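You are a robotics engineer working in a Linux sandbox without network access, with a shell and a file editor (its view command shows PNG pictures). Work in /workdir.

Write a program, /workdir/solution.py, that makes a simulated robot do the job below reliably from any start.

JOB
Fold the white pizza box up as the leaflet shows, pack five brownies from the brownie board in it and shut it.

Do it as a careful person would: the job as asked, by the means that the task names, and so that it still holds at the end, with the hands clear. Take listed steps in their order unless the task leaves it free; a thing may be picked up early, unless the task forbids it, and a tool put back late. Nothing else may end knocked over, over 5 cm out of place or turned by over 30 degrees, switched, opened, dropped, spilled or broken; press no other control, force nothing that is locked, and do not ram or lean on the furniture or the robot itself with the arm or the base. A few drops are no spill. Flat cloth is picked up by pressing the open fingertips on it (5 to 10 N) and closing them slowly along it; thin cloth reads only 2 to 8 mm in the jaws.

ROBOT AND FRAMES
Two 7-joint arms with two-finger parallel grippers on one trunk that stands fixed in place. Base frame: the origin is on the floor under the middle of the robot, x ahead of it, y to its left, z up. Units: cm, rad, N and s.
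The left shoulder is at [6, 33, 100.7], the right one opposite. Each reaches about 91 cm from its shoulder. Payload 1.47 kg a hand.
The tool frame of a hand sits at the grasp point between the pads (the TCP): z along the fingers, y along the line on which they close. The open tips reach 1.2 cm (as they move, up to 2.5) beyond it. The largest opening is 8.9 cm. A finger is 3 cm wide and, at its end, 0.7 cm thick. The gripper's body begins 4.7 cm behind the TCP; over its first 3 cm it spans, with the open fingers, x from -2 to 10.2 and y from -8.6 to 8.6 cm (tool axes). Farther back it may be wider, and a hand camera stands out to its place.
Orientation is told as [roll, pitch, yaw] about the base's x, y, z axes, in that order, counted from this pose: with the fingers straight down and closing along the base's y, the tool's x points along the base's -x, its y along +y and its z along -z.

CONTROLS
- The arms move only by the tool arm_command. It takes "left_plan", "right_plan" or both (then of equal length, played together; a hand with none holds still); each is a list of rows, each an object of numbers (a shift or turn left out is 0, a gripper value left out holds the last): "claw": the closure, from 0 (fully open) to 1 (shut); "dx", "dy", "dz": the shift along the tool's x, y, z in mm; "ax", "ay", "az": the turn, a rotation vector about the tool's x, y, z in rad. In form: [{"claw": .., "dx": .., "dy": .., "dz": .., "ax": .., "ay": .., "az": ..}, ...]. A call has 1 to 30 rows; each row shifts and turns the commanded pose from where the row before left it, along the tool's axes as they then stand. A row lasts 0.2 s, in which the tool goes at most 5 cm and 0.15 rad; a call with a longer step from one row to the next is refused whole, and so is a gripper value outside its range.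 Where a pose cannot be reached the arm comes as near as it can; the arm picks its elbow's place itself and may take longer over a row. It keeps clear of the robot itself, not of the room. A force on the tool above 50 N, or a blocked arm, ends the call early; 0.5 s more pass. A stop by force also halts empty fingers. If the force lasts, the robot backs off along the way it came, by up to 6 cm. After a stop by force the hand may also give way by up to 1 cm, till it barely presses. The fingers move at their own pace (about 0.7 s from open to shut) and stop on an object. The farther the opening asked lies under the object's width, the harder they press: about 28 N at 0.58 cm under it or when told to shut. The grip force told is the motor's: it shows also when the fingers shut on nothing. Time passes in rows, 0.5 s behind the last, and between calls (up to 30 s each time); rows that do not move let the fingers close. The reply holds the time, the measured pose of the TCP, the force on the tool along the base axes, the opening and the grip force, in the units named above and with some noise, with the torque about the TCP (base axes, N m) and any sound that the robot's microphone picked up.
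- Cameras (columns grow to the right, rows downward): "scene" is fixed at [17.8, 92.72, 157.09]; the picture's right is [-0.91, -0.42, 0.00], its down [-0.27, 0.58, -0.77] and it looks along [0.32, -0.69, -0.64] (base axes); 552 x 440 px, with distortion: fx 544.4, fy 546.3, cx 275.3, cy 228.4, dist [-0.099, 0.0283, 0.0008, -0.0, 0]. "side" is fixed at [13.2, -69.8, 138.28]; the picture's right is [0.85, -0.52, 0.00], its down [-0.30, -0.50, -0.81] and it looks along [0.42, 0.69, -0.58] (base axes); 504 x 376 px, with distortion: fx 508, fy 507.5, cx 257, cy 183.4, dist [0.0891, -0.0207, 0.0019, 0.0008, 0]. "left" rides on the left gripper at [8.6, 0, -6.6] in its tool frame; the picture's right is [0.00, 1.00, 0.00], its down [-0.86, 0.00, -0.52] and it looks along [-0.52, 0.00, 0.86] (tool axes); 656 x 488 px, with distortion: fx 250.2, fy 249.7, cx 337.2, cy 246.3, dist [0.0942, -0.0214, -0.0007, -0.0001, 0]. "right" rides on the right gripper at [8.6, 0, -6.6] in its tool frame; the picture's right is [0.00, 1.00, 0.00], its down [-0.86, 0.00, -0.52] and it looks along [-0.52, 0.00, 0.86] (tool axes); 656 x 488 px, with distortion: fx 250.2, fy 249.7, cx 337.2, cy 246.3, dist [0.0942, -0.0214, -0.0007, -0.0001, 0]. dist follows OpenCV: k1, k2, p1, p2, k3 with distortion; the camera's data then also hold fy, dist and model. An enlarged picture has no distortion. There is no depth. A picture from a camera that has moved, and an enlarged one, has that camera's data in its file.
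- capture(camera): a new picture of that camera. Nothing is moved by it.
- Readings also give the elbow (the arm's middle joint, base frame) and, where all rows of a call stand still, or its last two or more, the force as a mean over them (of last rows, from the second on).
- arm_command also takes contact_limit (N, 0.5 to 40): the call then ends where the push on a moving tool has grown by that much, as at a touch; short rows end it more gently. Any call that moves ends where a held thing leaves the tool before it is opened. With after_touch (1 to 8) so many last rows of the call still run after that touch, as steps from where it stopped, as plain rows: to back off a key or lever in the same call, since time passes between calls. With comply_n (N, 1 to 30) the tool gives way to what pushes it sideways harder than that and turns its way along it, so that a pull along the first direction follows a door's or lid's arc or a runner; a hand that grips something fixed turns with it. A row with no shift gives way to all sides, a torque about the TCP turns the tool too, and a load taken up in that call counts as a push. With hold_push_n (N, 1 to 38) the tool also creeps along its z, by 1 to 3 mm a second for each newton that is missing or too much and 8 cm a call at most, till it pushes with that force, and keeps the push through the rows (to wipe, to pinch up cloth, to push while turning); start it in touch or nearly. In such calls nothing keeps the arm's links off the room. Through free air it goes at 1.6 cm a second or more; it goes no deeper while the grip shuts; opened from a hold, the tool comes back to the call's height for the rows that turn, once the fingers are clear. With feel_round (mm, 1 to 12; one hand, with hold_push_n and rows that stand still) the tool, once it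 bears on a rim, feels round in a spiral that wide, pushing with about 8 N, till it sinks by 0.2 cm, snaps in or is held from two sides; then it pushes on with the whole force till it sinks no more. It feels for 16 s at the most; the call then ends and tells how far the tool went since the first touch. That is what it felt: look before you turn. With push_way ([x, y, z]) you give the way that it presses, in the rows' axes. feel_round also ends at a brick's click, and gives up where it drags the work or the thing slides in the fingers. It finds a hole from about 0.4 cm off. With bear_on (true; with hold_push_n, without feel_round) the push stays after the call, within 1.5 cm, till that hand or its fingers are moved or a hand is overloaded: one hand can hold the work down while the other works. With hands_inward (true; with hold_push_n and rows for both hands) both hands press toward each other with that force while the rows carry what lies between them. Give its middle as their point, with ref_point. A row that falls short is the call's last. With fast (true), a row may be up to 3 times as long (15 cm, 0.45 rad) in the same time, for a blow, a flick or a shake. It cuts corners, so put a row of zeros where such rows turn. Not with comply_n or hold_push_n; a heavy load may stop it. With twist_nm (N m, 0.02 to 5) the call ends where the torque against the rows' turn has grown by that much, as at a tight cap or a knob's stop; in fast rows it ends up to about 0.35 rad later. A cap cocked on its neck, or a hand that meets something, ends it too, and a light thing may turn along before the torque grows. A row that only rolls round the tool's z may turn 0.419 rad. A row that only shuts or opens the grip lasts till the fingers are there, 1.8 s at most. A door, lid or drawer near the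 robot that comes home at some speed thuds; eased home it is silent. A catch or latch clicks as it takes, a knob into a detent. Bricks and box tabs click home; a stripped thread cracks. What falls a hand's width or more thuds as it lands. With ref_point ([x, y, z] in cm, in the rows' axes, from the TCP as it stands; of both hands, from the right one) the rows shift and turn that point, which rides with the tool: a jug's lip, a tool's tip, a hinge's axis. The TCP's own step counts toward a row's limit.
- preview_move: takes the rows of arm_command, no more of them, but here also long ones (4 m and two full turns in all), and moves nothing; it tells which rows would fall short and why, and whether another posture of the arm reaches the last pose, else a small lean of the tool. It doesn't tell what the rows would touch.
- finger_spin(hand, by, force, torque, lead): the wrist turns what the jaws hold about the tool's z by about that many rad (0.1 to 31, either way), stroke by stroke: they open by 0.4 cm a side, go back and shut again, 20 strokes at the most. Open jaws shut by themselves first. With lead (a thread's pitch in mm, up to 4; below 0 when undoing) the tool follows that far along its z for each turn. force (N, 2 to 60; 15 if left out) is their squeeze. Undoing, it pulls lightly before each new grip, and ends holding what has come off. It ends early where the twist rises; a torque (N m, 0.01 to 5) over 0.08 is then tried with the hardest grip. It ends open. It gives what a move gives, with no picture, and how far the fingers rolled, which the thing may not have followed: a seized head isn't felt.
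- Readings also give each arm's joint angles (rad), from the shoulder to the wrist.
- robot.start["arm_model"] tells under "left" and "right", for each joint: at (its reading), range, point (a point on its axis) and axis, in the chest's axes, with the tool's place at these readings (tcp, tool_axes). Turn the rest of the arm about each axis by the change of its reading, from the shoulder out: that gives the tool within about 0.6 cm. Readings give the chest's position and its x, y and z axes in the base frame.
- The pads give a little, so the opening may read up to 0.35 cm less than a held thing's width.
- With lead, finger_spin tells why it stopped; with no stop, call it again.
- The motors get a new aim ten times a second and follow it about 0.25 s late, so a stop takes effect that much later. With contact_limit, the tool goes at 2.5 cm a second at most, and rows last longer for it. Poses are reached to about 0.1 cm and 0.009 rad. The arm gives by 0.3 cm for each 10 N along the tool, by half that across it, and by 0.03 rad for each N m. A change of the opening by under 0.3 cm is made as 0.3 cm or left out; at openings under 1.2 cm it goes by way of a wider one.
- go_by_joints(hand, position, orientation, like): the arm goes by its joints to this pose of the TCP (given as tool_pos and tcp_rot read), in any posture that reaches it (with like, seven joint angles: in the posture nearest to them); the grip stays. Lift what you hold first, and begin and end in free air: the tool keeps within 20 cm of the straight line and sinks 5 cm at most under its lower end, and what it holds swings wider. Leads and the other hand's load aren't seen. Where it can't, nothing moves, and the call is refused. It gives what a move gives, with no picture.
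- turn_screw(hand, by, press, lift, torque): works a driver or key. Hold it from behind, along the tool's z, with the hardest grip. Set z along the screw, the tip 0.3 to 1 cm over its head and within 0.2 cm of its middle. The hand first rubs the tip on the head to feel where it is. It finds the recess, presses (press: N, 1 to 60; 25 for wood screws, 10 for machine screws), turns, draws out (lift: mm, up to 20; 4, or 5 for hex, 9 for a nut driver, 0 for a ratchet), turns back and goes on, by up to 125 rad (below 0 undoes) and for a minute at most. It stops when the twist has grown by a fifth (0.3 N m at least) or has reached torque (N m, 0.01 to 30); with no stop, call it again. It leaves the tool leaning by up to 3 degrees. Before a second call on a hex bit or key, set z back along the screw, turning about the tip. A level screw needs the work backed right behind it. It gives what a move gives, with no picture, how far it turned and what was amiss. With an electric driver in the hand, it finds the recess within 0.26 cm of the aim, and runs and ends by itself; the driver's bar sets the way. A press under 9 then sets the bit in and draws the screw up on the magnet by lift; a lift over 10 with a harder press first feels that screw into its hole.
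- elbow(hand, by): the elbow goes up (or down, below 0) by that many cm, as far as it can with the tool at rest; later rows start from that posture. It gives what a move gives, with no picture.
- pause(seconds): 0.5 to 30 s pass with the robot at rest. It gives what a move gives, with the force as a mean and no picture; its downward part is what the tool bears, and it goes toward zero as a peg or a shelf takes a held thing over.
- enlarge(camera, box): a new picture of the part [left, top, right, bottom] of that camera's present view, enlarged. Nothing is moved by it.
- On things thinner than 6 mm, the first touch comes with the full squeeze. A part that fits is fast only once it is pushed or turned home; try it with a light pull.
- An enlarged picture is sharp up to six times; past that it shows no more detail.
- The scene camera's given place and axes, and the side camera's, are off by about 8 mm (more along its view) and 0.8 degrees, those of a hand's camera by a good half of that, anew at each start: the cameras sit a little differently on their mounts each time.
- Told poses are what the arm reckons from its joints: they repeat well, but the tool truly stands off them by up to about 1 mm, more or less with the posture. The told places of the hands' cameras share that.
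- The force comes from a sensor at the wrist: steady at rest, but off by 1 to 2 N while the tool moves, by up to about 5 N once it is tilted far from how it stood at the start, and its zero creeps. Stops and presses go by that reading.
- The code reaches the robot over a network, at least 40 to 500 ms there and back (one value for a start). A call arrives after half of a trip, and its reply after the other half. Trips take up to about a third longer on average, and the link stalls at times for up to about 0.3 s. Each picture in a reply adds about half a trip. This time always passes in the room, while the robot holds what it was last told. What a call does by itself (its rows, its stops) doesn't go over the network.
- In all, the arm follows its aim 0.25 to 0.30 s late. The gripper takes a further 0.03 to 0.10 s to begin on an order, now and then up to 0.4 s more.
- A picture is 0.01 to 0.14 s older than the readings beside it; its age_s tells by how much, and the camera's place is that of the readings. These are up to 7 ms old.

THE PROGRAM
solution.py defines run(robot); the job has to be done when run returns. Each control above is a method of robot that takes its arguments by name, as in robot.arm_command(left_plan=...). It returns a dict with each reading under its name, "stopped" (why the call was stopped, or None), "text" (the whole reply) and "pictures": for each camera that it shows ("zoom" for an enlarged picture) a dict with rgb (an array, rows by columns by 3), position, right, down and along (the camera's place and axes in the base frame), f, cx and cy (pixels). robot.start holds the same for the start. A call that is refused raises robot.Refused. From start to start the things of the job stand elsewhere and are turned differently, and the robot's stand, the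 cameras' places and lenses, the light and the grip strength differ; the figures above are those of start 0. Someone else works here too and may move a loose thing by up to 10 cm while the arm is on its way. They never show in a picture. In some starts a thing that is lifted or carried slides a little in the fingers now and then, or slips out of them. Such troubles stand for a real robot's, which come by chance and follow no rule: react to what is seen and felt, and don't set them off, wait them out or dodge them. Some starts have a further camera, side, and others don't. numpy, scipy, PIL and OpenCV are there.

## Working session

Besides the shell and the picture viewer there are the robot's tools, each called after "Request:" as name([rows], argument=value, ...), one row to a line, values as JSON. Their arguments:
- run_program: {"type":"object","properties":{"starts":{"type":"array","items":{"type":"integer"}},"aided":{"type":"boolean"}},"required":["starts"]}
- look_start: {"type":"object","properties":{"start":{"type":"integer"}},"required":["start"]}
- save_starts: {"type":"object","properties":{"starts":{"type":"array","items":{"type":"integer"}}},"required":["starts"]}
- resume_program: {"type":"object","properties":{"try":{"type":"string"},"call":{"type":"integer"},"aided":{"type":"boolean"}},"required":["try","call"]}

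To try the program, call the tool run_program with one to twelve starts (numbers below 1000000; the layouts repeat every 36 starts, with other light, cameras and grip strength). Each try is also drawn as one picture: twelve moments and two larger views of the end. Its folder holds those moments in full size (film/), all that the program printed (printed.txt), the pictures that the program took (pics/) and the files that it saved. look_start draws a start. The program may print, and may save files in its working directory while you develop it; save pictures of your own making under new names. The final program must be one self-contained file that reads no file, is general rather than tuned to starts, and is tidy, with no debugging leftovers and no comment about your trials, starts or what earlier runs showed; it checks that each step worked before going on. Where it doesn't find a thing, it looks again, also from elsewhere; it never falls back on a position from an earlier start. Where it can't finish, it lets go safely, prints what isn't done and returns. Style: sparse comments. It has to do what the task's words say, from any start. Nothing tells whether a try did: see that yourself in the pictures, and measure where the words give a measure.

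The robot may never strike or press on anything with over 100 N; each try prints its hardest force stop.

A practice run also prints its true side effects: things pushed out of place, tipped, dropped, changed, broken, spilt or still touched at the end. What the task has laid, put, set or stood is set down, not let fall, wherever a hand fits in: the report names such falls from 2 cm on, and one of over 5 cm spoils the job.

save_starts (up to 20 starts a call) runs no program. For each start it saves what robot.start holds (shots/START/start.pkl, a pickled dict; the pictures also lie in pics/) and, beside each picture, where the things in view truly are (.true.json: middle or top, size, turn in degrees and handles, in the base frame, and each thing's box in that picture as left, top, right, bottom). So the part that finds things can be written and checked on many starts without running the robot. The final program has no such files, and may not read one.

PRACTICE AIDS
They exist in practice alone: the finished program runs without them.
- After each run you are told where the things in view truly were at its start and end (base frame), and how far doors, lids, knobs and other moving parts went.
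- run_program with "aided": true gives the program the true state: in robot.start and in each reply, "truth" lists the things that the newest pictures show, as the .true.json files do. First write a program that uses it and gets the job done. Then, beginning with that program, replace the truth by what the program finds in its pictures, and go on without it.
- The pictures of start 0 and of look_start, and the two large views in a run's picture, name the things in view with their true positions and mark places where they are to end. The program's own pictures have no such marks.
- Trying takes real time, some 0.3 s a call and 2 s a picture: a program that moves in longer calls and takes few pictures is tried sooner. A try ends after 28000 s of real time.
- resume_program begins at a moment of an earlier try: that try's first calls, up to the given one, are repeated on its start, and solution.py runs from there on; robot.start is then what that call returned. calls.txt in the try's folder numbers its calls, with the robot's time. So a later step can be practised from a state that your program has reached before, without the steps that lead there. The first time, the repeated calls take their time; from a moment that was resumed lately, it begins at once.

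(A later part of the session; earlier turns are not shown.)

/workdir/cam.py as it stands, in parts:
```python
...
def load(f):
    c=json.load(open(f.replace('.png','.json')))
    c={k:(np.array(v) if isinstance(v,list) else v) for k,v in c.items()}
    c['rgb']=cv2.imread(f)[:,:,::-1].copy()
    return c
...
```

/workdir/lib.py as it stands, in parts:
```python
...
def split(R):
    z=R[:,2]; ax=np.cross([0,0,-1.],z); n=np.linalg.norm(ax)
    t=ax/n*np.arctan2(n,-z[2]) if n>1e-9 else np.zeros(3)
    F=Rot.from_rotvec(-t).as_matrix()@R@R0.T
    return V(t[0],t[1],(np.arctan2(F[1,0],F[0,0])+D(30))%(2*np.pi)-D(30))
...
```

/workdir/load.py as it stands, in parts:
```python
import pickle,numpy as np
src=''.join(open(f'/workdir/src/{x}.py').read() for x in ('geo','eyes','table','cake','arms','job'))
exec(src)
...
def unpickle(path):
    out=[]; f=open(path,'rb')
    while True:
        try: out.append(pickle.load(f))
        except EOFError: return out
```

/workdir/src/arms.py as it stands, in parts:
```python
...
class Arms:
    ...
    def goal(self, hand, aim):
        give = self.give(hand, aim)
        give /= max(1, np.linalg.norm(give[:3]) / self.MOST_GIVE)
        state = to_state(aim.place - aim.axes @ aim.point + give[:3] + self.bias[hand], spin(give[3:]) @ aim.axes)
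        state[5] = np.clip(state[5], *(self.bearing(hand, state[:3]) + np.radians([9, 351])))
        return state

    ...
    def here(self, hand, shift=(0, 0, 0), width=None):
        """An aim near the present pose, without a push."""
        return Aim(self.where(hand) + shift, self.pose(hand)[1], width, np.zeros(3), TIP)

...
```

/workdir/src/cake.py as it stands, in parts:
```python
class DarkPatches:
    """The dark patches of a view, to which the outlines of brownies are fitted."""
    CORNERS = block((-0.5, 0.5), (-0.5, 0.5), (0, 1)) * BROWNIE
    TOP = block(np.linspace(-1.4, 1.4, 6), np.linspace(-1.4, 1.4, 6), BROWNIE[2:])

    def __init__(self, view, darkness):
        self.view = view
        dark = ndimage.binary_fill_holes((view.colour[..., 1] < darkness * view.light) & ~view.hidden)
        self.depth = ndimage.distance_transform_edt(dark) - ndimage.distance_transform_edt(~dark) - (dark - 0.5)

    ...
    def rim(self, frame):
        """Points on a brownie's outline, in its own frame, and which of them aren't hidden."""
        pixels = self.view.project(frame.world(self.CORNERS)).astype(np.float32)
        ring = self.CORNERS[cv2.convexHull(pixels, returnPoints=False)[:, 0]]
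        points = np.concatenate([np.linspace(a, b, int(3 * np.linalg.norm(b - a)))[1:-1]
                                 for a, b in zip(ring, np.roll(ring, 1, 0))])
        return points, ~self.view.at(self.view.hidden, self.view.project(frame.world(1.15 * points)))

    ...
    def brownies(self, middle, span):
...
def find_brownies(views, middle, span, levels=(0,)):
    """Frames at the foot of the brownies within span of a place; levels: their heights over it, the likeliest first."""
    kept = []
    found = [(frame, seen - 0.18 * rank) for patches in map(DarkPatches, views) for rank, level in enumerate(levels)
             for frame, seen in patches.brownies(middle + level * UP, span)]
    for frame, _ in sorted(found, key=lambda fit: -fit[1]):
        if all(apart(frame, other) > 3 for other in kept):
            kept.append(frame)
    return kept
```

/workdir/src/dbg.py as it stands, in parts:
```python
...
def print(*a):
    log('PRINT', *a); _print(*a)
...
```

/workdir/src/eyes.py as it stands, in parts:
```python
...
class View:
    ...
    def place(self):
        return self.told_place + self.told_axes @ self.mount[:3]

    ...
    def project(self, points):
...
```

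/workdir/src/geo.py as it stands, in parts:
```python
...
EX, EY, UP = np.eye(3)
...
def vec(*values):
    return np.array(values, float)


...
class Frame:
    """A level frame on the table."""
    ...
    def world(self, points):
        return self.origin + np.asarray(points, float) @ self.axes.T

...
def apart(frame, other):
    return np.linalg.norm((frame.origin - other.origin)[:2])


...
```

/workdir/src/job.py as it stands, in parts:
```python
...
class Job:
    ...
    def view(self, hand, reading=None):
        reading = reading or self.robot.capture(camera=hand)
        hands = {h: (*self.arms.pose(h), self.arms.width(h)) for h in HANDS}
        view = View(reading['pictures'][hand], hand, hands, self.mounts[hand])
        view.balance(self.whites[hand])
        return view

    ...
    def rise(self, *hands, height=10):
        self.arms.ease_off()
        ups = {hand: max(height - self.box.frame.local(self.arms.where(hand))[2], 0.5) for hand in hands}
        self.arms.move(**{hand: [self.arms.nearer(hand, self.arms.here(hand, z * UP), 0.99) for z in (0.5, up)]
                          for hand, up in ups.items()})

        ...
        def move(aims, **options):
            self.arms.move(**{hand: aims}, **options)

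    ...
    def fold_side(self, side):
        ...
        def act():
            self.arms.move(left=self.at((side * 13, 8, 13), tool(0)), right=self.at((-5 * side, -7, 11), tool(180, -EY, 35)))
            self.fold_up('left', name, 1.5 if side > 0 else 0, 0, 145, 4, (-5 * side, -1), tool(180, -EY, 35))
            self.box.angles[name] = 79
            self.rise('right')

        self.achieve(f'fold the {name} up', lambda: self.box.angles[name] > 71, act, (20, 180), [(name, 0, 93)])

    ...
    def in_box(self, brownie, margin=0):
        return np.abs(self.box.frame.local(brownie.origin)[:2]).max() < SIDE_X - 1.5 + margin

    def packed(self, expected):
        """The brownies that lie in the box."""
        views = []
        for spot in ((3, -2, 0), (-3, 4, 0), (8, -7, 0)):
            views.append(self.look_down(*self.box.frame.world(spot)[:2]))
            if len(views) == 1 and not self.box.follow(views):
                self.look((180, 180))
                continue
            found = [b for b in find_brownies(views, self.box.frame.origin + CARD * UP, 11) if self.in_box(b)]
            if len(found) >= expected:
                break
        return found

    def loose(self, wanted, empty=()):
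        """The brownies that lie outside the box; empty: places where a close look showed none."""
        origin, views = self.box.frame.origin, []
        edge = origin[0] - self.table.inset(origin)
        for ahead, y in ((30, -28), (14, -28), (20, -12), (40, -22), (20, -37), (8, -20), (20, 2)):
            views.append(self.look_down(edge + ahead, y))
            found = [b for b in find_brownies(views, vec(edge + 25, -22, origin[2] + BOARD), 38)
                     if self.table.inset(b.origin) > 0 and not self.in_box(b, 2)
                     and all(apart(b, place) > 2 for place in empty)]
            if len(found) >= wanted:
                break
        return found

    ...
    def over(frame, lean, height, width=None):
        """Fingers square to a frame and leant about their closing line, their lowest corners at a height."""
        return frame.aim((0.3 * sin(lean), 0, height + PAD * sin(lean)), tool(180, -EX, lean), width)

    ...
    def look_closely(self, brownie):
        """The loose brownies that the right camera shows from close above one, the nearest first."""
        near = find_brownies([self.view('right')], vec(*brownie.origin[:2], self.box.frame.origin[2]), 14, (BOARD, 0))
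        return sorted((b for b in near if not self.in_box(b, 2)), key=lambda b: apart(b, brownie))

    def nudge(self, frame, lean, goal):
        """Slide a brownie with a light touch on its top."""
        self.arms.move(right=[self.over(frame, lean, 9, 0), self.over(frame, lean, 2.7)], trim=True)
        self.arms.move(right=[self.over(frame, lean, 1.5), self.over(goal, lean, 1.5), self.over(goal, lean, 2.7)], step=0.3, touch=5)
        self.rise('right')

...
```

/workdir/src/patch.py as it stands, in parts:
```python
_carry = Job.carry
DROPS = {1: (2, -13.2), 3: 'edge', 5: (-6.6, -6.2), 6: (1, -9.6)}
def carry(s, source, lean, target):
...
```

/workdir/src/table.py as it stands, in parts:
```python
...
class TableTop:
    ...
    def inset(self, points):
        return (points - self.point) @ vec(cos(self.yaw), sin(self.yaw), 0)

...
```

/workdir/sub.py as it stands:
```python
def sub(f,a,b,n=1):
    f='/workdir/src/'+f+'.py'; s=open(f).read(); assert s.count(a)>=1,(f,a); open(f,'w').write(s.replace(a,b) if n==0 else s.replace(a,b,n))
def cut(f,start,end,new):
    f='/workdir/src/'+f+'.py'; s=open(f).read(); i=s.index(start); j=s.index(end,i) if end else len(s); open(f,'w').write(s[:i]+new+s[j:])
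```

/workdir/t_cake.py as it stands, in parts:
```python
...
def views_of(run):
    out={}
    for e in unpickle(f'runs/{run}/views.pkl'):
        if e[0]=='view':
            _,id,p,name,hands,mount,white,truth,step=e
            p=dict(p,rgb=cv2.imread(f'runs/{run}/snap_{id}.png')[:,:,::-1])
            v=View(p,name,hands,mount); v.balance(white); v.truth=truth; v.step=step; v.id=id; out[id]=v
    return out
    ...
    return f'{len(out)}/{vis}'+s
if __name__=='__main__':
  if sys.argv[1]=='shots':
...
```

```bash
cd /workdir && ls runs | tail -30 | tr '\n' ' '; nproc; cat load.py; cat > /tmp/e.py <<'EOF'
import sys; sys.path.insert(0,'/workdir')
from sub import *
sub('src/cake.py','''    def __init__(self, view, darkness):
        self.view = view
        dark = ndimage.binary_fill_holes((view.colour[..., 1] < darkness * view.light) & ~view.hidden)
''','''    def __init__(self, view, yellowest):
        self.view = view
        _, green, blue = cv2.split(cv2.GaussianBlur(view.colour, (0, 0), 0.8))
        dark = (view.colour[..., 1] < 0.42 * view.light) & (green - blue < yellowest * (green + 4))
        dark = ndimage.binary_fill_holes(dark & ~view.hidden)
''')
EOF
python3 /tmp/e.py
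cat > t_hue.py <<'EOF'
from t_cake import *
from multiprocessing import Pool
def one(run):
    out=[]
    V=views_of(run)
    for id,v in V.items():
        T=[t for t in v.truth or [] if t['name']=='brownie']
        if not T or 'pack' not in v.step: continue
        row=[]
        for t in T:
            foot=np.subtract(t['centre'],(0,0,.9))
            if not (73.9<foot[2]<75.2): continue
            res=[]
            for yel in (9,0.26,0.23):
                P=v.__dict__.setdefault(f'P{yel}',None) or DarkPatches(v,yel); v.__dict__[f'P{yel}']=P
                vis=P.rim(Frame(foot,t['yaw']))[1].mean()
                f=[(np.linalg.norm((b.origin-foot)[:2]),s) for b,s in P.brownies(foot,6)]
                f=[x for x in f if x[0]<2.5]
                res.append(max(f,key=lambda x:x[1]) if f else (9,0))
            if vis>.85: out.append((run,id,round(foot[2],1),np.linalg.norm(v.place-foot),res))
    return out
if __name__=='__main__':
    runs=sorted(x.split('/')[1] for p in sys.argv[1:] for x in glob.glob(f'runs/{p}*'))
    with Pool(4) as p: R=sum(p.map(one,runs),[])
    pickle.dump(R,open('/tmp/hue.pkl','wb'))
    for z in sorted({r[2] for r in R}):
        for lo,hi in ((0,22),(22,34),(34,99)):
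            S=[r for r in R if r[2]==z and lo<=r[3]<hi]
            if S: print(z,lo,len(S),*[f"| found {np.mean([r[4][k][1]>0 for r in S]):.2f} score {np.mean([r[4][k][1] for r in S]):.2f} err {np.mean([r[4][k][0] for r in S if r[4][k][1]>0] or [0]):.2f}" for k in range(3)])
EOF
time python3 t_hue.py 077
```

```text
072_start13 072_start2 072_start4 073_start37 073_start39 073_start42 073_start43 073_start44 073_start45 073_start46 073_start47 073_start51 073_start52 073_start53 073_start54 074_start44 075_start51 076_start38 076_start49 076_start55 076_start57 076_start58 076_start59 076_start60 076_start61 076_start64 076_start65 076_start66 076_start68 077_start66 2
import pickle,numpy as np
src=''.join(open(f'/workdir/src/{x}.py').read() for x in ('geo','eyes','table','cake','arms','job'))
exec(src)
class FakeRobot: start=pickle.load(open('/workdir/shots/24/start.pkl','rb'))
def unpickle(path):
    out=[]; f=open(path,'rb')
    while True:
        try: out.append(pickle.load(f))
        except EOFError: return out
74.0 0 11 | found 0.00 score 0.00 err 0.00 | found 0.27 score 0.12 err 1.88 | found 0.18 score 0.11 err 2.28
74.0 22 63 | found 0.00 score 0.00 err 0.00 | found 0.41 score 0.23 err 1.80 | found 0.08 score 0.04 err 1.07
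74.0 34 23 | found 0.00 score 0.00 err 0.00 | found 0.35 score 0.17 err 1.37 | found 0.30 score 0.16 err 1.23
74.3 0 2 | found 0.00 score 0.00 err 0.00 | found 0.00 score 0.00 err 0.00 | found 0.00 score 0.00 err 0.00
74.3 22 103 | found 0.00 score 0.00 err 0.00 | found 0.00 score 0.00 err 0.00 | found 0.00 score 0.00 err 0.00
74.3 34 89 | found 0.00 score 0.00 err 0.00 | found 0.00 score 0.00 err 0.00 | found 0.00 score 0.00 err 0.00
75.0 0 17 | found 0.00 score 0.00 err 0.00 | found 0.06 score 0.04 err 0.30 | found 0.00 score 0.00 err 0.00
75.0 22 34 | found 0.00 score 0.00 err 0.00 | found 0.00 score 0.00 err 0.00 | found 0.00 score 0.00 err 0.00
75.0 34 32 | found 0.00 score 0.00 err 0.00 | found 0.00 score 0.00 err 0.00 | found 0.00 score 0.00 err 0.00Traceback (most recent call last):
  File "/tmp/e.py", line 3, in <module>
    sub('src/cake.py','''    def __init__(self, view, darkness):
    ~~~^^^^^^^^^^^^^^^^^^^^^^^^^^^^^^^^^^^^^^^^^^^^^^^^^^^^^^^^^
            self.view = view
            ^^^^^^^^^^^^^^^^
    ...<5 lines>...
            dark = ndimage.binary_fill_holes(dark & ~view.hidden)
            ^^^^^^^^^^^^^^^^^^^^^^^^^^^^^^^^^^^^^^^^^^^^^^^^^^^^^
    ''')
    ^^^^
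  File "/workdir/sub.py", line 2, in sub
    f='/workdir/src/'+f+'.py'; s=open(f).read(); assert s.count(a)>=1,(f,a); open(f,'w').write(s.replace(a,b) if n==0 else s.replace(a,b,n))
                                 ~~~~^^^
FileNotFoundError: [Errno 2] No such file or directory: '/workdir/src/src/cake.py.py'

real	0m49.367s
user	0m46.467s
sys	0m2.553s
```

```bash
cd /workdir && cat sub.py; sed -i "s#'src/cake.py'#'cake'#" /tmp/e.py && python3 /tmp/e.py && sed -i 's/Pool(4)/Pool(2)/' t_hue.py && time python3 t_hue.py 077
```

```text
def sub(f,a,b,n=1):
    f='/workdir/src/'+f+'.py'; s=open(f).read(); assert s.count(a)>=1,(f,a); open(f,'w').write(s.replace(a,b) if n==0 else s.replace(a,b,n))
def cut(f,start,end,new):
    f='/workdir/src/'+f+'.py'; s=open(f).read(); i=s.index(start); j=s.index(end,i) if end else len(s); open(f,'w').write(s[:i]+new+s[j:])
74.0 0 11 | found 0.18 score 0.09 err 1.30 | found 0.55 score 0.29 err 1.24 | found 0.64 score 0.34 err 1.14
74.0 22 63 | found 0.44 score 0.22 err 1.10 | found 0.56 score 0.31 err 1.61 | found 0.48 score 0.28 err 1.69
74.0 34 23 | found 0.48 score 0.24 err 1.23 | found 0.17 score 0.09 err 1.23 | found 0.00 score 0.00 err 0.00
74.3 0 2 | found 0.00 score 0.00 err 0.00 | found 0.00 score 0.00 err 0.00 | found 0.00 score 0.00 err 0.00
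74.3 22 103 | found 0.86 score 0.57 err 0.36 | found 0.86 score 0.57 err 0.36 | found 0.86 score 0.57 err 0.36
74.3 34 89 | found 0.70 score 0.49 err 0.36 | found 0.70 score 0.49 err 0.36 | found 0.70 score 0.49 err 0.35
75.0 0 17 | found 1.00 score 0.71 err 0.17 | found 1.00 score 0.72 err 0.15 | found 1.00 score 0.71 err 0.16
75.0 22 34 | found 1.00 score 0.79 err 0.12 | found 1.00 score 0.80 err 0.11 | found 1.00 score 0.79 err 0.11
75.0 34 32 | found 1.00 score 0.78 err 0.17 | found 0.69 score 0.54 err 0.18 | found 0.50 score 0.38 err 0.16
real	1m41.557s
user	1m39.044s
sys	0m2.024s
```

```bash
cd /workdir && cat > /tmp/v.py <<'EOF'
import sys; sys.path.insert(0,'/workdir')
from t_cake import *
R=pickle.load(open('/tmp/hue.pkl','rb'))
S=[r for r in R if r[2]==74.0 and r[3]<24]
for r in S: print(r[1],round(r[3]),[(round(a,1),round(b,2)) for a,b in r[4]])
V=views_of('077_start66')
ims=[]
for id in list(dict.fromkeys(r[1] for r in S))[:6]:
    v=V[id]; T=[t for t in v.truth if t['name']=='brownie' and abs(t['centre'][2]-74.9)<.1]
    print(id,[(t['centre'],t['yaw']) for t in T])
    t=T[0]; f=Frame(np.subtract(t['centre'],(0,0,.9)),t['yaw']); c=v.project(f.origin).astype(int)
    im=np.clip(v.rgb*1.5,0,255).astype(np.uint8).copy()
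    P=DarkPatches(v,0.24); m=np.dstack([(P.depth>0)*255]*3).astype(np.uint8)
    for p in v.project(f.world(DarkPatches.CORNERS)).astype(int): cv2.circle(im,tuple(p),1,(0,255,0),-1); cv2.circle(m,tuple(p),1,(0,255,0),-1)
    pad=lambda a:np.pad(a,((80,80),(80,80),(0,0)))[c[1]:c[1]+160,c[0]:c[0]+160]
    ims.append(np.vstack([pad(im),pad(m)]))
cv2.imwrite('v/a.png',cv2.resize(np.hstack(ims),None,fx=1.5,fy=1.5)[:,:,::-1])
EOF
python3 /tmp/v.py
```

```text
317r 18 [(9, 0), (np.float64(0.3), np.float64(0.52)), (np.float64(0.1), np.float64(0.64))]
319r 15 [(9, 0), (np.float64(0.1), np.float64(0.66)), (np.float64(0.1), np.float64(0.61))]
346r 19 [(9, 0), (np.float64(1.2), np.float64(0.53)), (np.float64(1.1), np.float64(0.47))]
348r 15 [(9, 0), (9, 0), (9, 0)]
368r 20 [(9, 0), (np.float64(1.0), np.float64(0.49)), (np.float64(1.0), np.float64(0.53))]
370r 17 [(9, 0), (9, 0), (np.float64(0.8), np.float64(0.48))]
400r 23 [(9, 0), (9, 0), (np.float64(0.8), np.float64(0.52))]
453r 19 [(np.float64(1.1), np.float64(0.49)), (np.float64(2.4), np.float64(0.47)), (np.float64(2.4), np.float64(0.49))]
499r 19 [(9, 0), (np.float64(2.4), np.float64(0.47)), (np.float64(2.4), np.float64(0.49))]
501r 15 [(9, 0), (9, 0), (9, 0)]
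505r 19 [(9, 0), (9, 0), (9, 0)]
546r 20 [(np.float64(1.5), np.float64(0.46)), (9, 0), (9, 0)]
317r [([53.3, -12.2, 74.9], -80.0)]
319r [([53.3, -12.2, 74.9], -80.0)]
346r [([53.3, -12.2, 74.9], -80.0)]
348r [([53.3, -12.2, 74.9], -80.0)]
368r [([53.3, -12.2, 74.9], -80.0)]
370r [([53.3, -12.2, 74.9], -80.0)]
```

View /workdir/v/a.png

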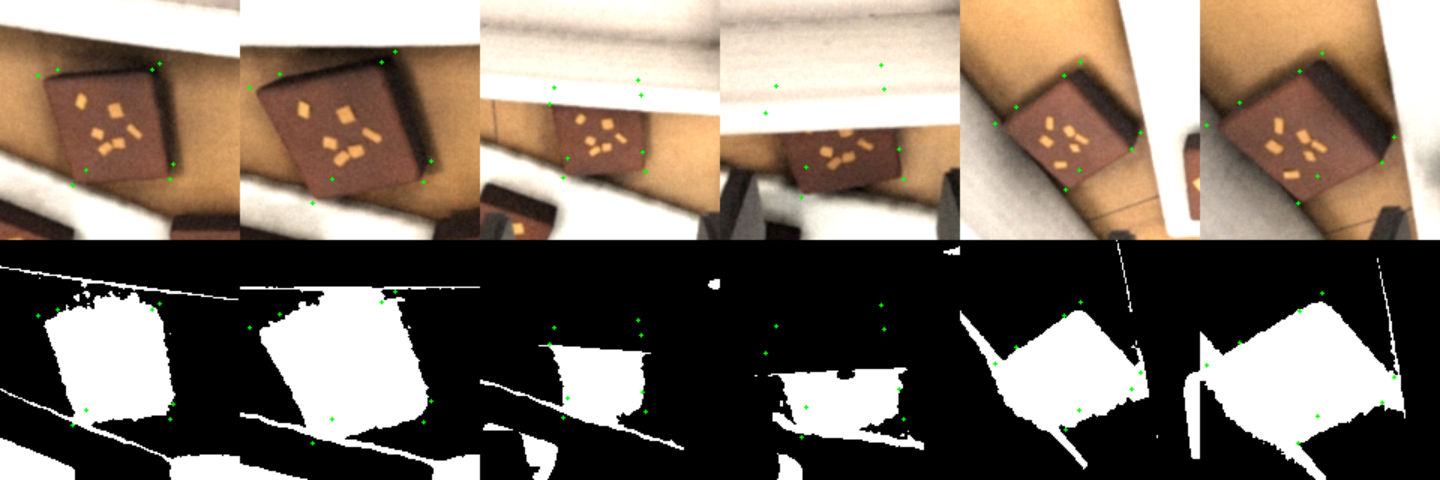

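```bash
cd /workdir && grep -n -B3 -A6 "w0.0[0-9].*row's line" runs/077_start66/log.txt | cut -c1-170 | head -50; echo; grep -n -A12 "make_room\|w0.00" runs/074_start44/log.txt | grep "w0.0" | cut -c1-150 | head -20
```

```text
2:[247] 504 r(1.29 -2.01 19.99) F(-0 -0 0) w0.00 bw=19 fbe=89 fW=94 flap=49 iw=96 nbe=90 nW=94 wt=83  El[14,31,129,0.1,0.1,0.2] Er[20,-24,125,0.5,0.4,
5:[249] 507 r(13.30 -28.91 20.03) F(-0 -1 -0) w0.00 fs=89  Er[15,-32,129,0.2,0.1,-0.1]
7:[251] 509 r(2.05 -28.91 20.05) F(-0 0 -0) w0.00  
33:[273] 544 r(1.29 -2.03 20.09) F(-0 0 -0) w0.00   Er[20,-24,125,0.6,0.4,-0.0]
36:[275] 548 r(13.21 -28.84 20.01) F(-0 -0 -0) w0.00   Er[15,-31,129,0.3,0.1,-0.2]
38:[277] 551 r(2.05 -28.97 20.07) F(0 0 -0) w0.00  
47:[284] 561 r(18.26 -24.13 3.61) F(-0 0 0) w0.00  
48:[285] 565 r(17.77 -22.06 3.62) F(-0 0 -0) w0.00  
49:[286] 567 r(17.75 -22.09 9.93) F(-0 0 -1) w0.00  
66:[301] 589 r(1.21 -2.09 20.03) F(-0 0 0) w0.00  
69:[303] 592 r(13.17 -28.82 19.99) F(-0 0 0) w0.00   Er[15,-31,129,0.4,0.1,-0.3]
71:[305] 594 r(1.95 -28.95 20.06) F(0 0 0) w0.00  
89:[321] 620 r(1.30 -2.05 20.10) F(0 0 0) w0.00  
92:[323] 624 r(13.21 -28.85 20.10) F(-0 -0 -1) w0.00   Er[15,-31,129,0.5,0.2,-0.4]
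94:[325] 626 r(2.01 -28.90 20.14) F(-0 -0 0) w0.00  
112:[341] 649 r(1.24 -2.02 20.00) F(0 0 0) w0.00  
115:[343] 652 r(13.26 -28.84 20.08) F(0 -0 0) w0.00   Er[15,-30,129,0.6,0.2,-0.5]
117:[345] 654 r(2.00 -28.91 20.05) F(0 1 -0) w0.00  
135:[361] 678 r(1.18 -1.89 19.92) F(0 0 -0) w0.00  
```

```bash
cd /workdir && grep -n "w0.0" runs/077_start66/log.txt | grep -v " 20\.[01].) \| 19\.9.) " | cut -c1-190 | head -20; echo; sed -n 44,52p runs/074_start44/log.txt | cut -c1-200
```

```text
8:[258] 475 r(-2.95 -29.08 20.21) F(-0 0 -0) w0.00  
21:[269] 491 l(3.05 17.24 16.64) F(-0 -0 1) w0.00 r(2.02 -13.22 6.85) F(-0 -0 0) w6.47  
22:[270] 493 l(3.03 17.27 16.95) F(-0 -0 0) w0.00 r(2.01 -13.24 13.94) F(-0 -0 0) w6.47   Er[17,-29,128,0.3,0.2,0.2]
63:[307] 544 l(2.92 17.42 16.81) F(-0 0 0) w0.00 r(6.61 -18.44 6.80) F(-0 0 0) w6.47  
64:[308] 545 l(2.91 17.46 17.15) F(-0 -0 0) w0.00 r(6.50 -18.48 13.99) F(-0 1 -0) w6.47  
136:[375] 652 l(2.82 17.56 16.95) F(-0 0 -0) w0.00 r(-6.63 -6.19 6.78) F(-0 -0 0) w6.47  
137:[376] 654 l(2.82 17.66 17.25) F(-0 0 0) w0.00 r(-6.61 -6.25 14.05) F(-0 1 -0) w6.47  
141:[379] 658 r(-6.53 -6.79 3.01) F(-0 1 0) w0.00  
142:[380] 660 r(-6.44 -6.69 1.98) F(-1 -0 1) w0.00  stopped in row 7 (right hand): the force on the tool changed by as much as was asked; the 
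143:[381] 661 r(-6.40 -6.63 9.92) F(-1 -0 -0) w0.00  
144:[382] 662 r(0.68 -1.91 19.77) F(-1 0 -0) w0.00  
147:[384] 665 r(7.63 -28.81 19.83) F(0 -1 -0) w0.00  
149:[386] 667 r(-2.76 -28.83 19.81) F(-1 1 -1) w0.00  
151:[388] 669 r(0.66 -12.82 19.86) F(-1 0 -0) w0.00  
153:[390] 672 r(14.51 -22.89 19.83) F(0 -1 0) w0.00  
157:[394] 679 r(-2.74 -20.78 19.82) F(-1 0 -1) w0.00  
172:[407] 704 l(2.71 17.78 17.05) F(-0 0 0) w0.00 r(0.99 -9.74 6.94) F(-0 0 -0) w6.47  
173:[408] 705 l(2.67 17.88 17.34) F(-0 -0 0) w0.00 r(0.95 -9.88 14.02) F(-0 -0 -0) w6.47  
177:[411] 710 r(-7.17 -6.43 3.04) F(0 -0 -0) w0.00  
178:[412] 712 r(-7.13 -6.26 1.97) F(0 1 1) w0.00  stopped in row 7 (right hand): the force on the tool changed by as much as was asked; the 

[282] 558 r(18.24 -24.04 3.70) F(0 0 0) w6.01  
  COVERED 0.8
  BROWNIES 2 of 5 0.1s 0.1 -0.1 -0.0 3.1 | 0.0 -0.1 -0.0 1.8
[284] 561 r(18.26 -24.13 3.61) F(-0 0 0) w0.00  
[285] 565 r(17.77 -22.06 3.62) F(-0 0 -0) w0.00  
[286] 567 r(17.75 -22.09 9.93) F(-0 0 -1) w0.00  
[287] 568 r(17.78 -22.08 11.91) F(-0 -0 0) w6.01  
[288] 570 r(17.81 -22.08 6.89) F(-0 0 0) w6.01  
  COVERED 0.639
```

```bash
cd /workdir && cat > /tmp/e.py <<'EOF'
import sys; sys.path.insert(0,'/workdir')
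from sub import *
cut('job','''        self.arms.move(right=[self.over(frame, lean, 1.5), self.over(goal, lean, 1.5)''','''        self.rise('right')

    def make_room''','''        self.arms.move(right=self.over(frame, lean, 1.4), step=0.15, touch=2.5)
        press = self.arms.here('right')._replace(push=-3.5 * UP)
        self.arms.move(right=[press, press._replace(place=press.place + goal.origin - frame.origin)], step=0.4)
''')
sub('cake','''    """The dark patches of a view, to which the outlines of brownies are fitted."""''','''    """The dark patches of a view that are no yellower than a limit, to which the outlines of brownies are fitted."""''')
cut('cake','''    kept = []
''','''    for frame, _ in sorted''','''    kept, patches = [], [DarkPatches(view, yellowest) for view in views for yellowest in (1, 0.24)]
    found = [(frame, seen - 0.18 * rank) for dark in patches for rank, level in enumerate(levels)
             for frame, seen in dark.brownies(middle + level * UP, span)]
''')
EOF
python3 /tmp/e.py
cat > t_fp.py <<'EOF'
from t_cake import *
from multiprocessing import Pool
def one(run):
    out=[]
    for id,v in views_of(run).items():
        T=[t for t in v.truth or [] if t['name']=='brownie']
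        if not T or 'pack' not in v.step or v.place[2]<100 or int(id[:3])%2: continue
        for k,yel in enumerate((1,.24)):
            for b,s in DarkPatches(v,yel).brownies(vec(56,-15,75),38):
                d=min(np.linalg.norm((b.origin-t['centre'])[:2]) for t in T); out.append((run,id,k,d,s,b.origin.round()))
    return out
if __name__=='__main__':
    runs=sorted(x.split('/')[1] for p in sys.argv[1:] for x in glob.glob(f'runs/{p}*'))
    with Pool(2) as p: R=sum(p.map(one,runs),[])
    for k in (0,1):
        S=[r for r in R if r[2]==k]; print(k,len(S),'false',[(r[0][4:],r[1],round(r[3],1),round(r[4],2),r[5].tolist()) for r in S if r[3]>2.5][:12])
EOF
time python3 t_fp.py 076
```

```text
0 359 false [('start38', '272r', np.float64(18.0), np.float64(0.56), [43.0, -33.0, 75.0]), ('start38', '312r', np.float64(17.9), np.float64(0.55), [43.0, -33.0, 75.0]), ('start38', '334r', np.float64(17.9), np.float64(0.55), [43.0, -33.0, 75.0]), ('start38', '342r', np.float64(18.2), np.float64(0.52), [43.0, -27.0, 75.0]), ('start38', '342r', np.float64(18.2), np.float64(0.52), [43.0, -27.0, 75.0]), ('start38', '342r', np.float64(18.2), np.float64(0.52), [43.0, -27.0, 75.0]), ('start38', '342r', np.float64(18.2), np.float64(0.52), [43.0, -27.0, 75.0]), ('start38', '364r', np.float64(31.6), np.float64(0.54), [43.0, -33.0, 75.0]), ('start38', '372r', np.float64(25.7), np.float64(0.54), [43.0, -27.0, 75.0]), ('start38', '372r', np.float64(25.7), np.float64(0.54), [43.0, -27.0, 75.0]), ('start38', '372r', np.float64(25.7), np.float64(0.54), [43.0, -27.0, 75.0]), ('start38', '372r', np.float64(25.7), np.float64(0.54), [43.0, -27.0, 75.0])]
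1 333 false [('start61', '266r', np.float64(17.9), np.float64(0.54), [43.0, -31.0, 75.0]), ('start61', '328r', np.float64(17.8), np.float64(0.53), [43.0, -31.0, 75.0]), ('start61', '348r', np.float64(17.7), np.float64(0.51), [43.0, -31.0, 75.0])]
real	1m22.007s
user	2m18.197s
sys	0m3.946s
```

```bash
cd /workdir && cat > /tmp/v.py <<'EOF'
import sys; sys.path.insert(0,'/workdir')
from t_cake import *
ims=[]
for run,id,p in (('076_start61','266r',(43,-31,75)),('076_start38','272r',(43,-33,75))):
    st=unpickle(f'runs/{run}/state.pkl')[-1]; print(st['table'][:2])
    v=views_of(run)[id]; im=v.rgb.astype(np.uint8).copy(); cv2.circle(im,tuple(v.project(vec(*p)).astype(int)),25,(0,255,0),1); ims.append(im)
cv2.imwrite('v/a.png',np.hstack(ims)[:,:,::-1])
EOF
python3 /tmp/v.py; ./M from=076_start66:14
```

```text
(array([43.75,  0.  ,  0.  ]), np.float64(0.0))
(array([43.75,  0.  ,  0.  ]), np.float64(0.0))
resume 076_start66 call 252
Tue Dec 29 09:54:15 2026
```

View /workdir/v/a.png

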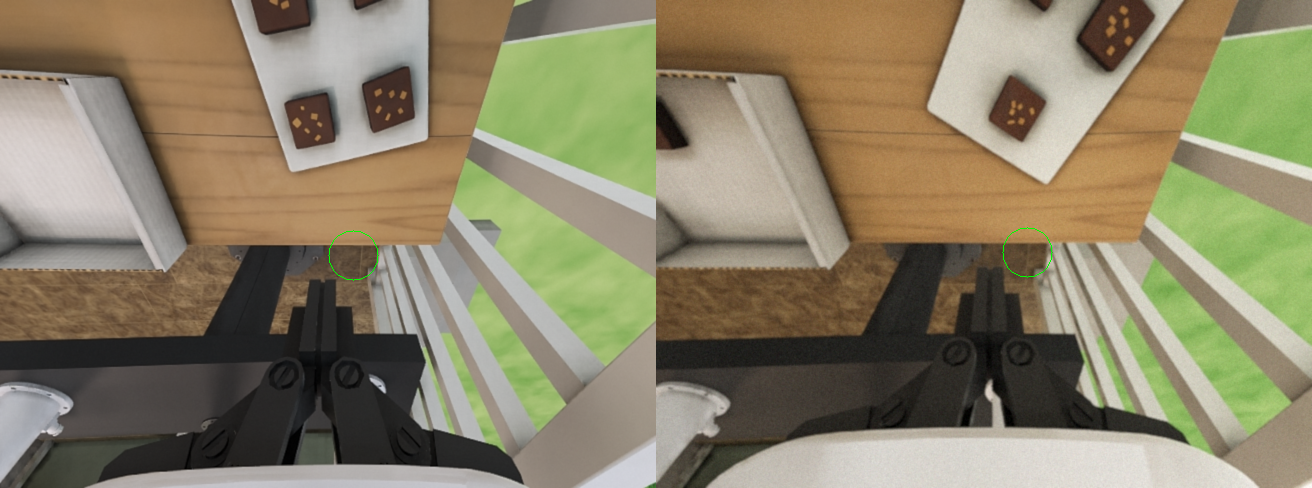

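```bash
cd /workdir && cat > /tmp/e.py <<'EOF'
import sys; sys.path.insert(0,'/workdir')
from sub import *
sub('job','''    def packed(self, expected):''','''    def on_table(self, brownie):
        return self.table.inset(brownie.origin) > 1.5 and not self.in_box(brownie, 2)

    def packed(self, expected):''')
sub('job','''                     if self.table.inset(b.origin) > 0 and not self.in_box(b, 2)
                     and all(apart(b, place) > 2 for place in empty)]''','''                     if self.on_table(b) and all(apart(b, place) > 2 for place in empty)]''')
sub('job','''sorted((b for b in near if not self.in_box(b, 2)), key''','''sorted(filter(self.on_table, near), key''')
sub('patch',"{1: (2, -13.2), 3: 'edge', 5: (-6.6, -6.2), 6: (1, -9.6)}","{1: (2, -13.2), 4: (-6.6, -6.2)}")
EOF
python3 /tmp/e.py; ./M from=076_start66:14
```

```text
resume 076_start66 call 252
Tue Dec 29 09:54:28 2026
```

Request:
resume_program(try="076_start66", call=252, aided=true)

```text
start 66: the program ran to its end; ended at 946 s after 254 calls; force stops 0; side effects: brownie was dropped, not set down; brownie was dropped, not set down; brownie was let fall 6 cm into its place; brownie was let fall 6 cm into its place; picture: runs/078_start66/film.png
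truly, at the start (base frame, cm): white pizza box middle [51.7, 8.1, 74.2], turned -2.0 degrees; brownie middle [56.8, -20.8, 75.9], turned -113.0 degrees; white pizza box inside top [51.7, 8.3, 74.3], turned -2.0 degrees; brownie middle [48.7, -18.0, 75.9], turned -111.0 degrees; brownie middle [54.3, -27.8, 75.9], turned -106.0 degrees; brownie middle [63.6, -27.1, 75.9], turned -109.0 degrees; brownie middle [46.3, -25.0, 75.9], turned -104.0 degrees; brownie board middle [55.6, -24.3, 74.5], turned -109.0 degrees; white pizza box left side middle [40.0, 8.5, 74.2], turned to -0.0 degrees (shut 90.0, open 0.0); white pizza box left back ear middle [40.4, 20.6, 74.2], turned to -0.0 degrees (shut 90.0, open 0.0); white pizza box left front ear middle [39.6, -3.8, 74.2], turned to 0.0 degrees (shut 90.0, open 0.0); white pizza box back wall middle [52.1, 20.3, 74.2], turned to -0.1 degrees (shut 90.0, open 0.0); white pizza box front wall middle [51.3, -4.1, 74.2], turned to 0.0 degrees (shut 90.0, open 0.0); white pizza box wall top middle [51.2, -7.0, 74.2], turned to 0.0 degrees (shut 90.0, open 0.0); white pizza box left lid wing middle [41.8, 32.7, 74.1], turned to 0.0 degrees (shut 90.0, open 0.0); white pizza box inner wall middle [51.2, -9.9, 74.1], turned to 0.0 degrees (shut 90.0, open 0.0)
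truly, at the end (base frame, cm): white pizza box middle [51.4, 1.0, 74.1], turned 0.0 degrees; brownie middle [53.2, -12.3, 74.9], turned -80.0 degrees; white pizza box inside top [51.4, 1.2, 74.3], turned 0.0 degrees; brownie middle [56.4, 4.9, 75.2], turned -90.0 degrees; brownie middle [51.3, 4.9, 75.2], turned -90.0 degrees; brownie middle [45.9, -3.1, 75.2], turned -169.0 degrees; brownie middle [54.3, -2.0, 75.2], turned -90.0 degrees; white pizza box wall top middle [51.4, -8.4, 79.3], turned to 81.5 degrees (shut 90.0, open 0.0); white pizza box front wall middle [51.4, -8.7, 76.7], turned to 89.5 degrees (shut 90.0, open 0.0); white pizza box inner wall middle [51.4, -8.0, 76.8], turned to 97.6 degrees (shut 90.0, open 0.0); white pizza box right lid wing middle [60.1, 24.1, 80.2], turned to 94.2 degrees (shut 90.0, open 0.0); white pizza box lid middle [51.5, 24.3, 78.2], turned to -1.3 degrees (shut 90.0, open 0.0); white pizza box left lid wing middle [42.9, 24.2, 80.2], turned to 92.6 degrees (shut 90.0, open 0.0); white pizza box lid flap middle [51.6, 34.1, 82.6], turned to 47.5 degrees (shut 90.0, open 0.0); white pizza box right back ear middle [57.8, 10.3, 76.7], turned to 89.5 degrees (shut 90.0, open 0.0); brownie board middle [55.6, -24.3, 74.5], turned -109.0 degrees
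truly, parts that move: white pizza box left side turns from 90 (shut) to 0 (open) degrees: -0 at the start, -0 to 88.9 on the way, 88.9 at the end; white pizza box left back ear turns from 90 (shut) to 0 (open) degrees: -0 at the start, -0 to 89.5 on the way, 89.5 at the end; white pizza box left front ear turns from 90 (shut) to 0 (open) degrees: 0 at the start, 0 to 0 on the way, 0 at the end; white pizza box back wall turns from 90 (shut) to 0 (open) degrees: -0.1 at the start, -0.1 to 17.3 on the way, 17.3 at the end; white pizza box front wall turns from 90 (shut) to 0 (open) degrees: 0 at the start, 0 to 89.5 on the way, 89.5 at the end; white pizza box wall top turns from 90 (shut) to 0 (open) degrees: 0 at the start, 0 to 81.5 on the way, 81.5 at the end; white pizza box left lid wing turns from 90 (shut) to 0 (open) degrees: 0 at the start, 0 to 92.6 on the way, 92.6 at the end; white pizza box inner wall turns from 90 (shut) to 0 (open) degrees: 0 at the start, 0 to 97.6 on the way, 97.6 at the end
pack a brownie: the brownie is not in the fingers
pack a brownie: the brownie is not in the fingers
Stopped: could not pack five brownies. Not done: pack five brownies, shut the lid
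```

```bash
cd /workdir && grep -v "^  COVERED\|LOOK" runs/078_start66/log.txt | sed -n 100,175p | cut -c1-150
```

```text
  BROWNIES 3 of 5 0.5s 0.1 -0.1 -0.0 0.1 | 0.0 -0.1 -0.0 -0.2 | -0.3 0.4 1.0 3.9
[350] 631 r(-2.59 -19.05 3.67) F(-1 -0 -0) w5.98  
  BROWNIES 3 of 5 0.6s 0.1 -0.0 -0.0 1.7 | 0.1 -0.1 -0.0 1.1 | -0.0 0.1 -0.0 2.6
[352] 634 r(-2.57 -18.98 1.30) F(0 0 0) w5.98   Er[18,-29,128,0.3,0.3,0.0]
[353] 636 r(-2.61 -18.99 1.43) F(1 0 1) w3.60 g2.1  
[354] 639 r(-6.61 -6.22 6.83) F(1 0 0) w3.60 g2.0  
[355] 640 r(-6.63 -6.23 6.82) F(1 0 0) w5.00  
DROP 4 (-6.6, -6.2) [44.74134736 -5.27774055 74.2900582 ]
PRINT pack a brownie: the brownie is not in the fingers
[356] 642 l(2.90 17.46 16.73) F(-0 -0 0) w0.00 r(-6.63 -6.23 6.82) F(1 0 0) w6.47  
[357] 643 l(2.90 17.51 17.07) F(-0 0 -0) w0.00 r(-6.59 -6.22 14.02) F(1 1 0) w6.47   Er[12,-28,129,0.6,0.1,0.1]
[358] 644 r(0.72 -1.89 20.00) F(0 1 -0) w0.00   Er[21,-24,125,0.5,0.4,0.1]
  BROWNIES 3 of 5 0.5s 0.2 -0.1 -0.0 -4.1 | 0.4 -0.1 -0.0 -0.8 | -0.5 -0.1 -0.0 -28.2
[360] 647 r(-7.14 -6.30 2.98) F(1 0 0) w0.00  
[361] 650 r(-7.14 -6.29 2.02) F(-0 -0 0) w0.00  stopped in row 9 (right hand): the force on the tool changed by as much as was asked; the 
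[362] 652 r(-5.39 -4.14 1.80) F(0 0 0) w0.00  
[363] 654 r(-5.40 -4.14 10.01) F(-0 -0 -0) w0.00   Er[16,-27,128,0.6,0.2,0.1]
[364] 655 r(0.64 -1.97 19.99) F(-1 0 -0) w0.00   Er[21,-24,125,0.5,0.4,0.1]
  BROWNIES 3 of 5 0.6s 0.3 -0.2 -0.0 -1.9 | 0.4 -0.2 -0.0 -0.6 | 0.1 -0.3 -0.0 4.0
[366] 658 r(7.56 -28.97 20.02) F(0 -1 -0) w0.00   Er[15,-32,129,0.2,0.1,-0.1]
  BROWNIES 3 of 5 0.7s 0.6 -1.2 0.7 5.5 | 0.8 -1.1 0.7 -4.5 | 0.7 -1.1 1.0 -13.5
[368] 660 r(-2.87 -28.90 20.00) F(-1 1 -1) w0.00  
  BROWNIES 4 of 5 1.3s 0.0 -0.1 -0.0 1.5 | 0.6 -1.2 0.7 5.5 | 0.8 -1.1 0.7 -4.5 | 0.7 -1.1 1.0 -13.5
[370] 663 r(0.56 -13.03 19.95) F(-1 0 -1) w0.00  
  BROWNIES 5 of 5 2.7s 0.0 -0.1 -0.0 1.5 | 0.3 0.1 1.0 2.4 | 0.5 -0.6 0.7 1.1 | 0.4 -0.5 0.7 2.6 | 0.8 -1.1 0.7 -4.5
[372] 668 r(14.37 -22.95 20.06) F(1 -0 -0) w0.00  
  BROWNIES 5 of 5 3.1s 0.0 -0.1 -0.0 1.5 | 0.3 0.1 1.0 2.4 | 0.5 -1.0 0.7 -1.2 | 0.4 -0.5 0.7 2.6 | 0.9 -1.0 0.7 -2.9
[374] 673 r(0.47 -37.92 20.11) F(-1 0 0) w0.00  
  BROWNIES 5 of 5 3.7s 0.0 -0.2 -0.0 -4.2 | 0.3 0.1 1.0 2.4 | 0.5 -1.0 0.7 -1.2 | 0.4 -0.5 0.7 2.6 | 0.9 -1.0 0.7 -2.9
[376] 678 r(-2.92 -20.98 19.99) F(-1 1 -1) w0.00  
  BROWNIES 5 of 5 4.5s 0.0 -0.2 -0.0 -4.2 | 0.1 -0.4 1.0 0.3 | 0.5 -1.0 0.7 -1.2 | 0.4 -0.5 0.7 2.6 | 0.9 -1.0 0.7 -2.9
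[378] 686 r(0.61 0.95 19.98) F(-0 0 -1) w0.00   Er[22,-23,124,0.6,0.5,0.1]
  BROWNIES 5 of 5 5.6s 0.0 -0.2 -0.0 -4.2 | 0.1 -0.4 1.0 0.3 | 0.5 -1.0 0.7 -1.2 | 0.4 0.0 0.7 1.4 | 0.6 -0.3 0.7 1.9
[380] 694 r(-5.12 -26.05 12.01) F(-0 0 0) w5.98   Er[9,-33,130,0.3,-0.1,-0.1]
[381] 696 r(-5.08 -26.08 6.98) F(-0 1 0) w5.98  
  BROWNIES 2 of 5 0.9s 0.1 -0.1 -0.0 -2.7 | 0.2 -0.7 1.0 -1.7
[383] 698 r(-4.98 -26.09 3.74) F(0 -1 -0) w5.98  
  BROWNIES 1 of 5 0.6s 0.1 -0.1 -0.0 -1.3
[385] 702 r(-5.07 -26.08 1.33) F(-0 1 -0) w5.98   Er[16,-31,129,0.3,0.2,-0.1]
[386] 704 r(-5.06 -26.08 1.38) F(1 1 0) w3.60 g3.0  
[387] 705 r(-5.02 -26.13 2.49) F(0 0 -0) w3.60 g2.1  
[388] 706 r(-5.01 -26.14 6.83) F(-0 0 -1) w3.60 g1.9  
[389] 708 r(2.98 -12.60 6.73) F(-0 -0 -1) w3.60 g1.9   Er[20,-27,126,0.4,0.4,0.0]
[390] 709 r(3.03 -3.05 6.73) F(-0 0 -1) w3.60 g2.0  
[391] 710 r(3.02 -3.05 2.89) F(-0 0 -0) w3.60 g2.2   Er[23,-23,123,0.5,0.6,0.0]
[392] 712 r(3.03 -3.05 0.69) F(-0 0 -1) w3.60 g2.6  
[393] 713 r(3.05 -3.12 0.68) F(-0 0 -0) w4.87  
[394] 714 r(3.00 -2.97 9.34) F(-0 0 0) w4.87  
[395] 716 r(0.58 -2.01 19.97) F(-1 1 -0) w0.00  
  BROWNIES 4 of 5 0.7s 0.2 -0.1 -0.0 1.2 | 0.2 -0.2 -0.0 -0.5 | 0.4 -0.2 -0.0 -0.6 | 0.1 -0.2 -0.0 3.2
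[397] 719 r(-5.47 -5.38 2.96) F(0 0 -0) w0.00   Er[18,-25,127,0.6,0.3,0.1]
[398] 721 r(-5.47 -5.25 1.99) F(-0 0 -0) w0.00  stopped in row 9 (right hand): the force on the tool changed by as much as was asked; the 
[399] 723 r(-5.49 -4.22 1.85) F(-1 -1 3) w0.00  
[400] 724 r(-5.58 -4.22 9.95) F(-1 0 -0) w0.00  
[401] 725 r(0.66 -1.96 19.95) F(-1 0 -0) w0.00  
  BROWNIES 4 of 5 0.6s 0.2 -0.1 -0.0 0.8 | 0.3 -0.2 -0.0 -0.8 | 0.4 -0.2 -0.0 0.7 | -0.0 -0.1 -0.0 -1.5
[403] 729 r(7.65 -28.81 20.02) F(-0 -1 0) w0.00   Er[15,-32,129,0.2,0.1,-0.1]
  BROWNIES 4 of 5 1.0s 0.6 -0.9 0.7 1.7 | 0.7 -1.2 0.7 2.4 | 0.5 -1.2 0.7 3.7 | 0.7 -1.2 1.0 -17.1
[405] 733 r(-2.89 -28.84 19.97) F(-1 0 -1) w0.00  
  BROWNIES 4 of 5 1.5s 0.1 -0.5 1.0 -1.3 | 0.6 -0.9 0.7 1.7 | 0.7 -1.2 0.7 2.4 | 0.5 -1.2 0.7 3.7
[407] 737 r(0.59 -13.00 19.91) F(-1 -0 -0) w0.00  
  BROWNIES 5 of 5 2.6s 0.4 -0.5 0.7 1.3 | 0.3 -0.0 1.0 3.2 | 0.5 -0.7 0.7 1.4 | 0.3 -0.5 0.7 1.5 | 0.4 -0.7 0.7 -0.3
[409] 741 r(14.38 -23.09 19.97) F(1 -1 1) w0.00  
  BROWNIES 5 of 5 3.0s 0.7 -0.8 0.7 -0.8 | 0.3 -0.0 1.0 3.2 | 0.5 -1.0 0.7 0.1 | 0.5 -0.7 0.7 1.4 | 0.3 -0.5 0.7 1.5
[411] 747 r(0.52 -37.87 20.00) F(-1 0 -0) w0.00  
  BROWNIES 5 of 5 3.8s 0.7 -0.8 0.7 -0.8 | 0.3 -0.0 1.0 3.2 | 0.5 -1.0 0.7 0.1 | 0.5 -0.7 0.7 1.4 | 0.3 -0.5 0.7 1.5
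[413] 754 r(-2.80 -20.94 20.05) F(-1 0 -0) w0.00  
  BROWNIES 5 of 5 4.2s 0.7 -0.8 0.7 -0.8 | 0.1 -0.4 1.0 -0.5 | 0.5 -1.0 0.7 0.1 | 0.5 -0.7 0.7 1.4 | 0.3 -0.5 0.7 1.5
[415] 760 r(0.58 1.09 19.97) F(-1 0 -1) w0.00   Er[22,-23,124,0.6,0.5,0.1]
  BROWNIES 5 of 5 6.3s 0.7 -0.8 0.7 -0.8 | 0.1 -0.4 1.0 -0.5 | 0.5 -1.0 0.7 0.1 | 0.4 0.1 0.7 -0.1 | 0.5 -0.7 0.7 1.4
[417] 768 r(0.66 -1.97 19.88) F(-1 -0 -0) w0.00  
  BROWNIES 4 of 5 0.6s 0.2 -0.1 -0.0 0.5 | 0.2 -0.2 -0.0 -0.6 | 0.4 -0.2 -0.0 0.8 | -0.0 -0.2 -0.0 0.1
[419] 771 r(7.59 -28.94 19.99) F(-1 -0 -0) w0.00   Er[15,-32,129,0.2,0.1,-0.1]
  BROWNIES 4 of 5 0.9s 0.5 -1.0 0.7 1.2 | 0.7 -1.2 0.7 2.5 | 0.4 -1.2 0.7 1.5 | 0.7 -1.0 1.0 -11.9
[421] 776 r(2.56 -14.24 11.95) F(0 -0 0) w5.98  
[422] 777 r(2.55 -14.31 6.97) F(-1 -0 -0) w5.98   Er[20,-28,127,0.3,0.3,0.1]
```

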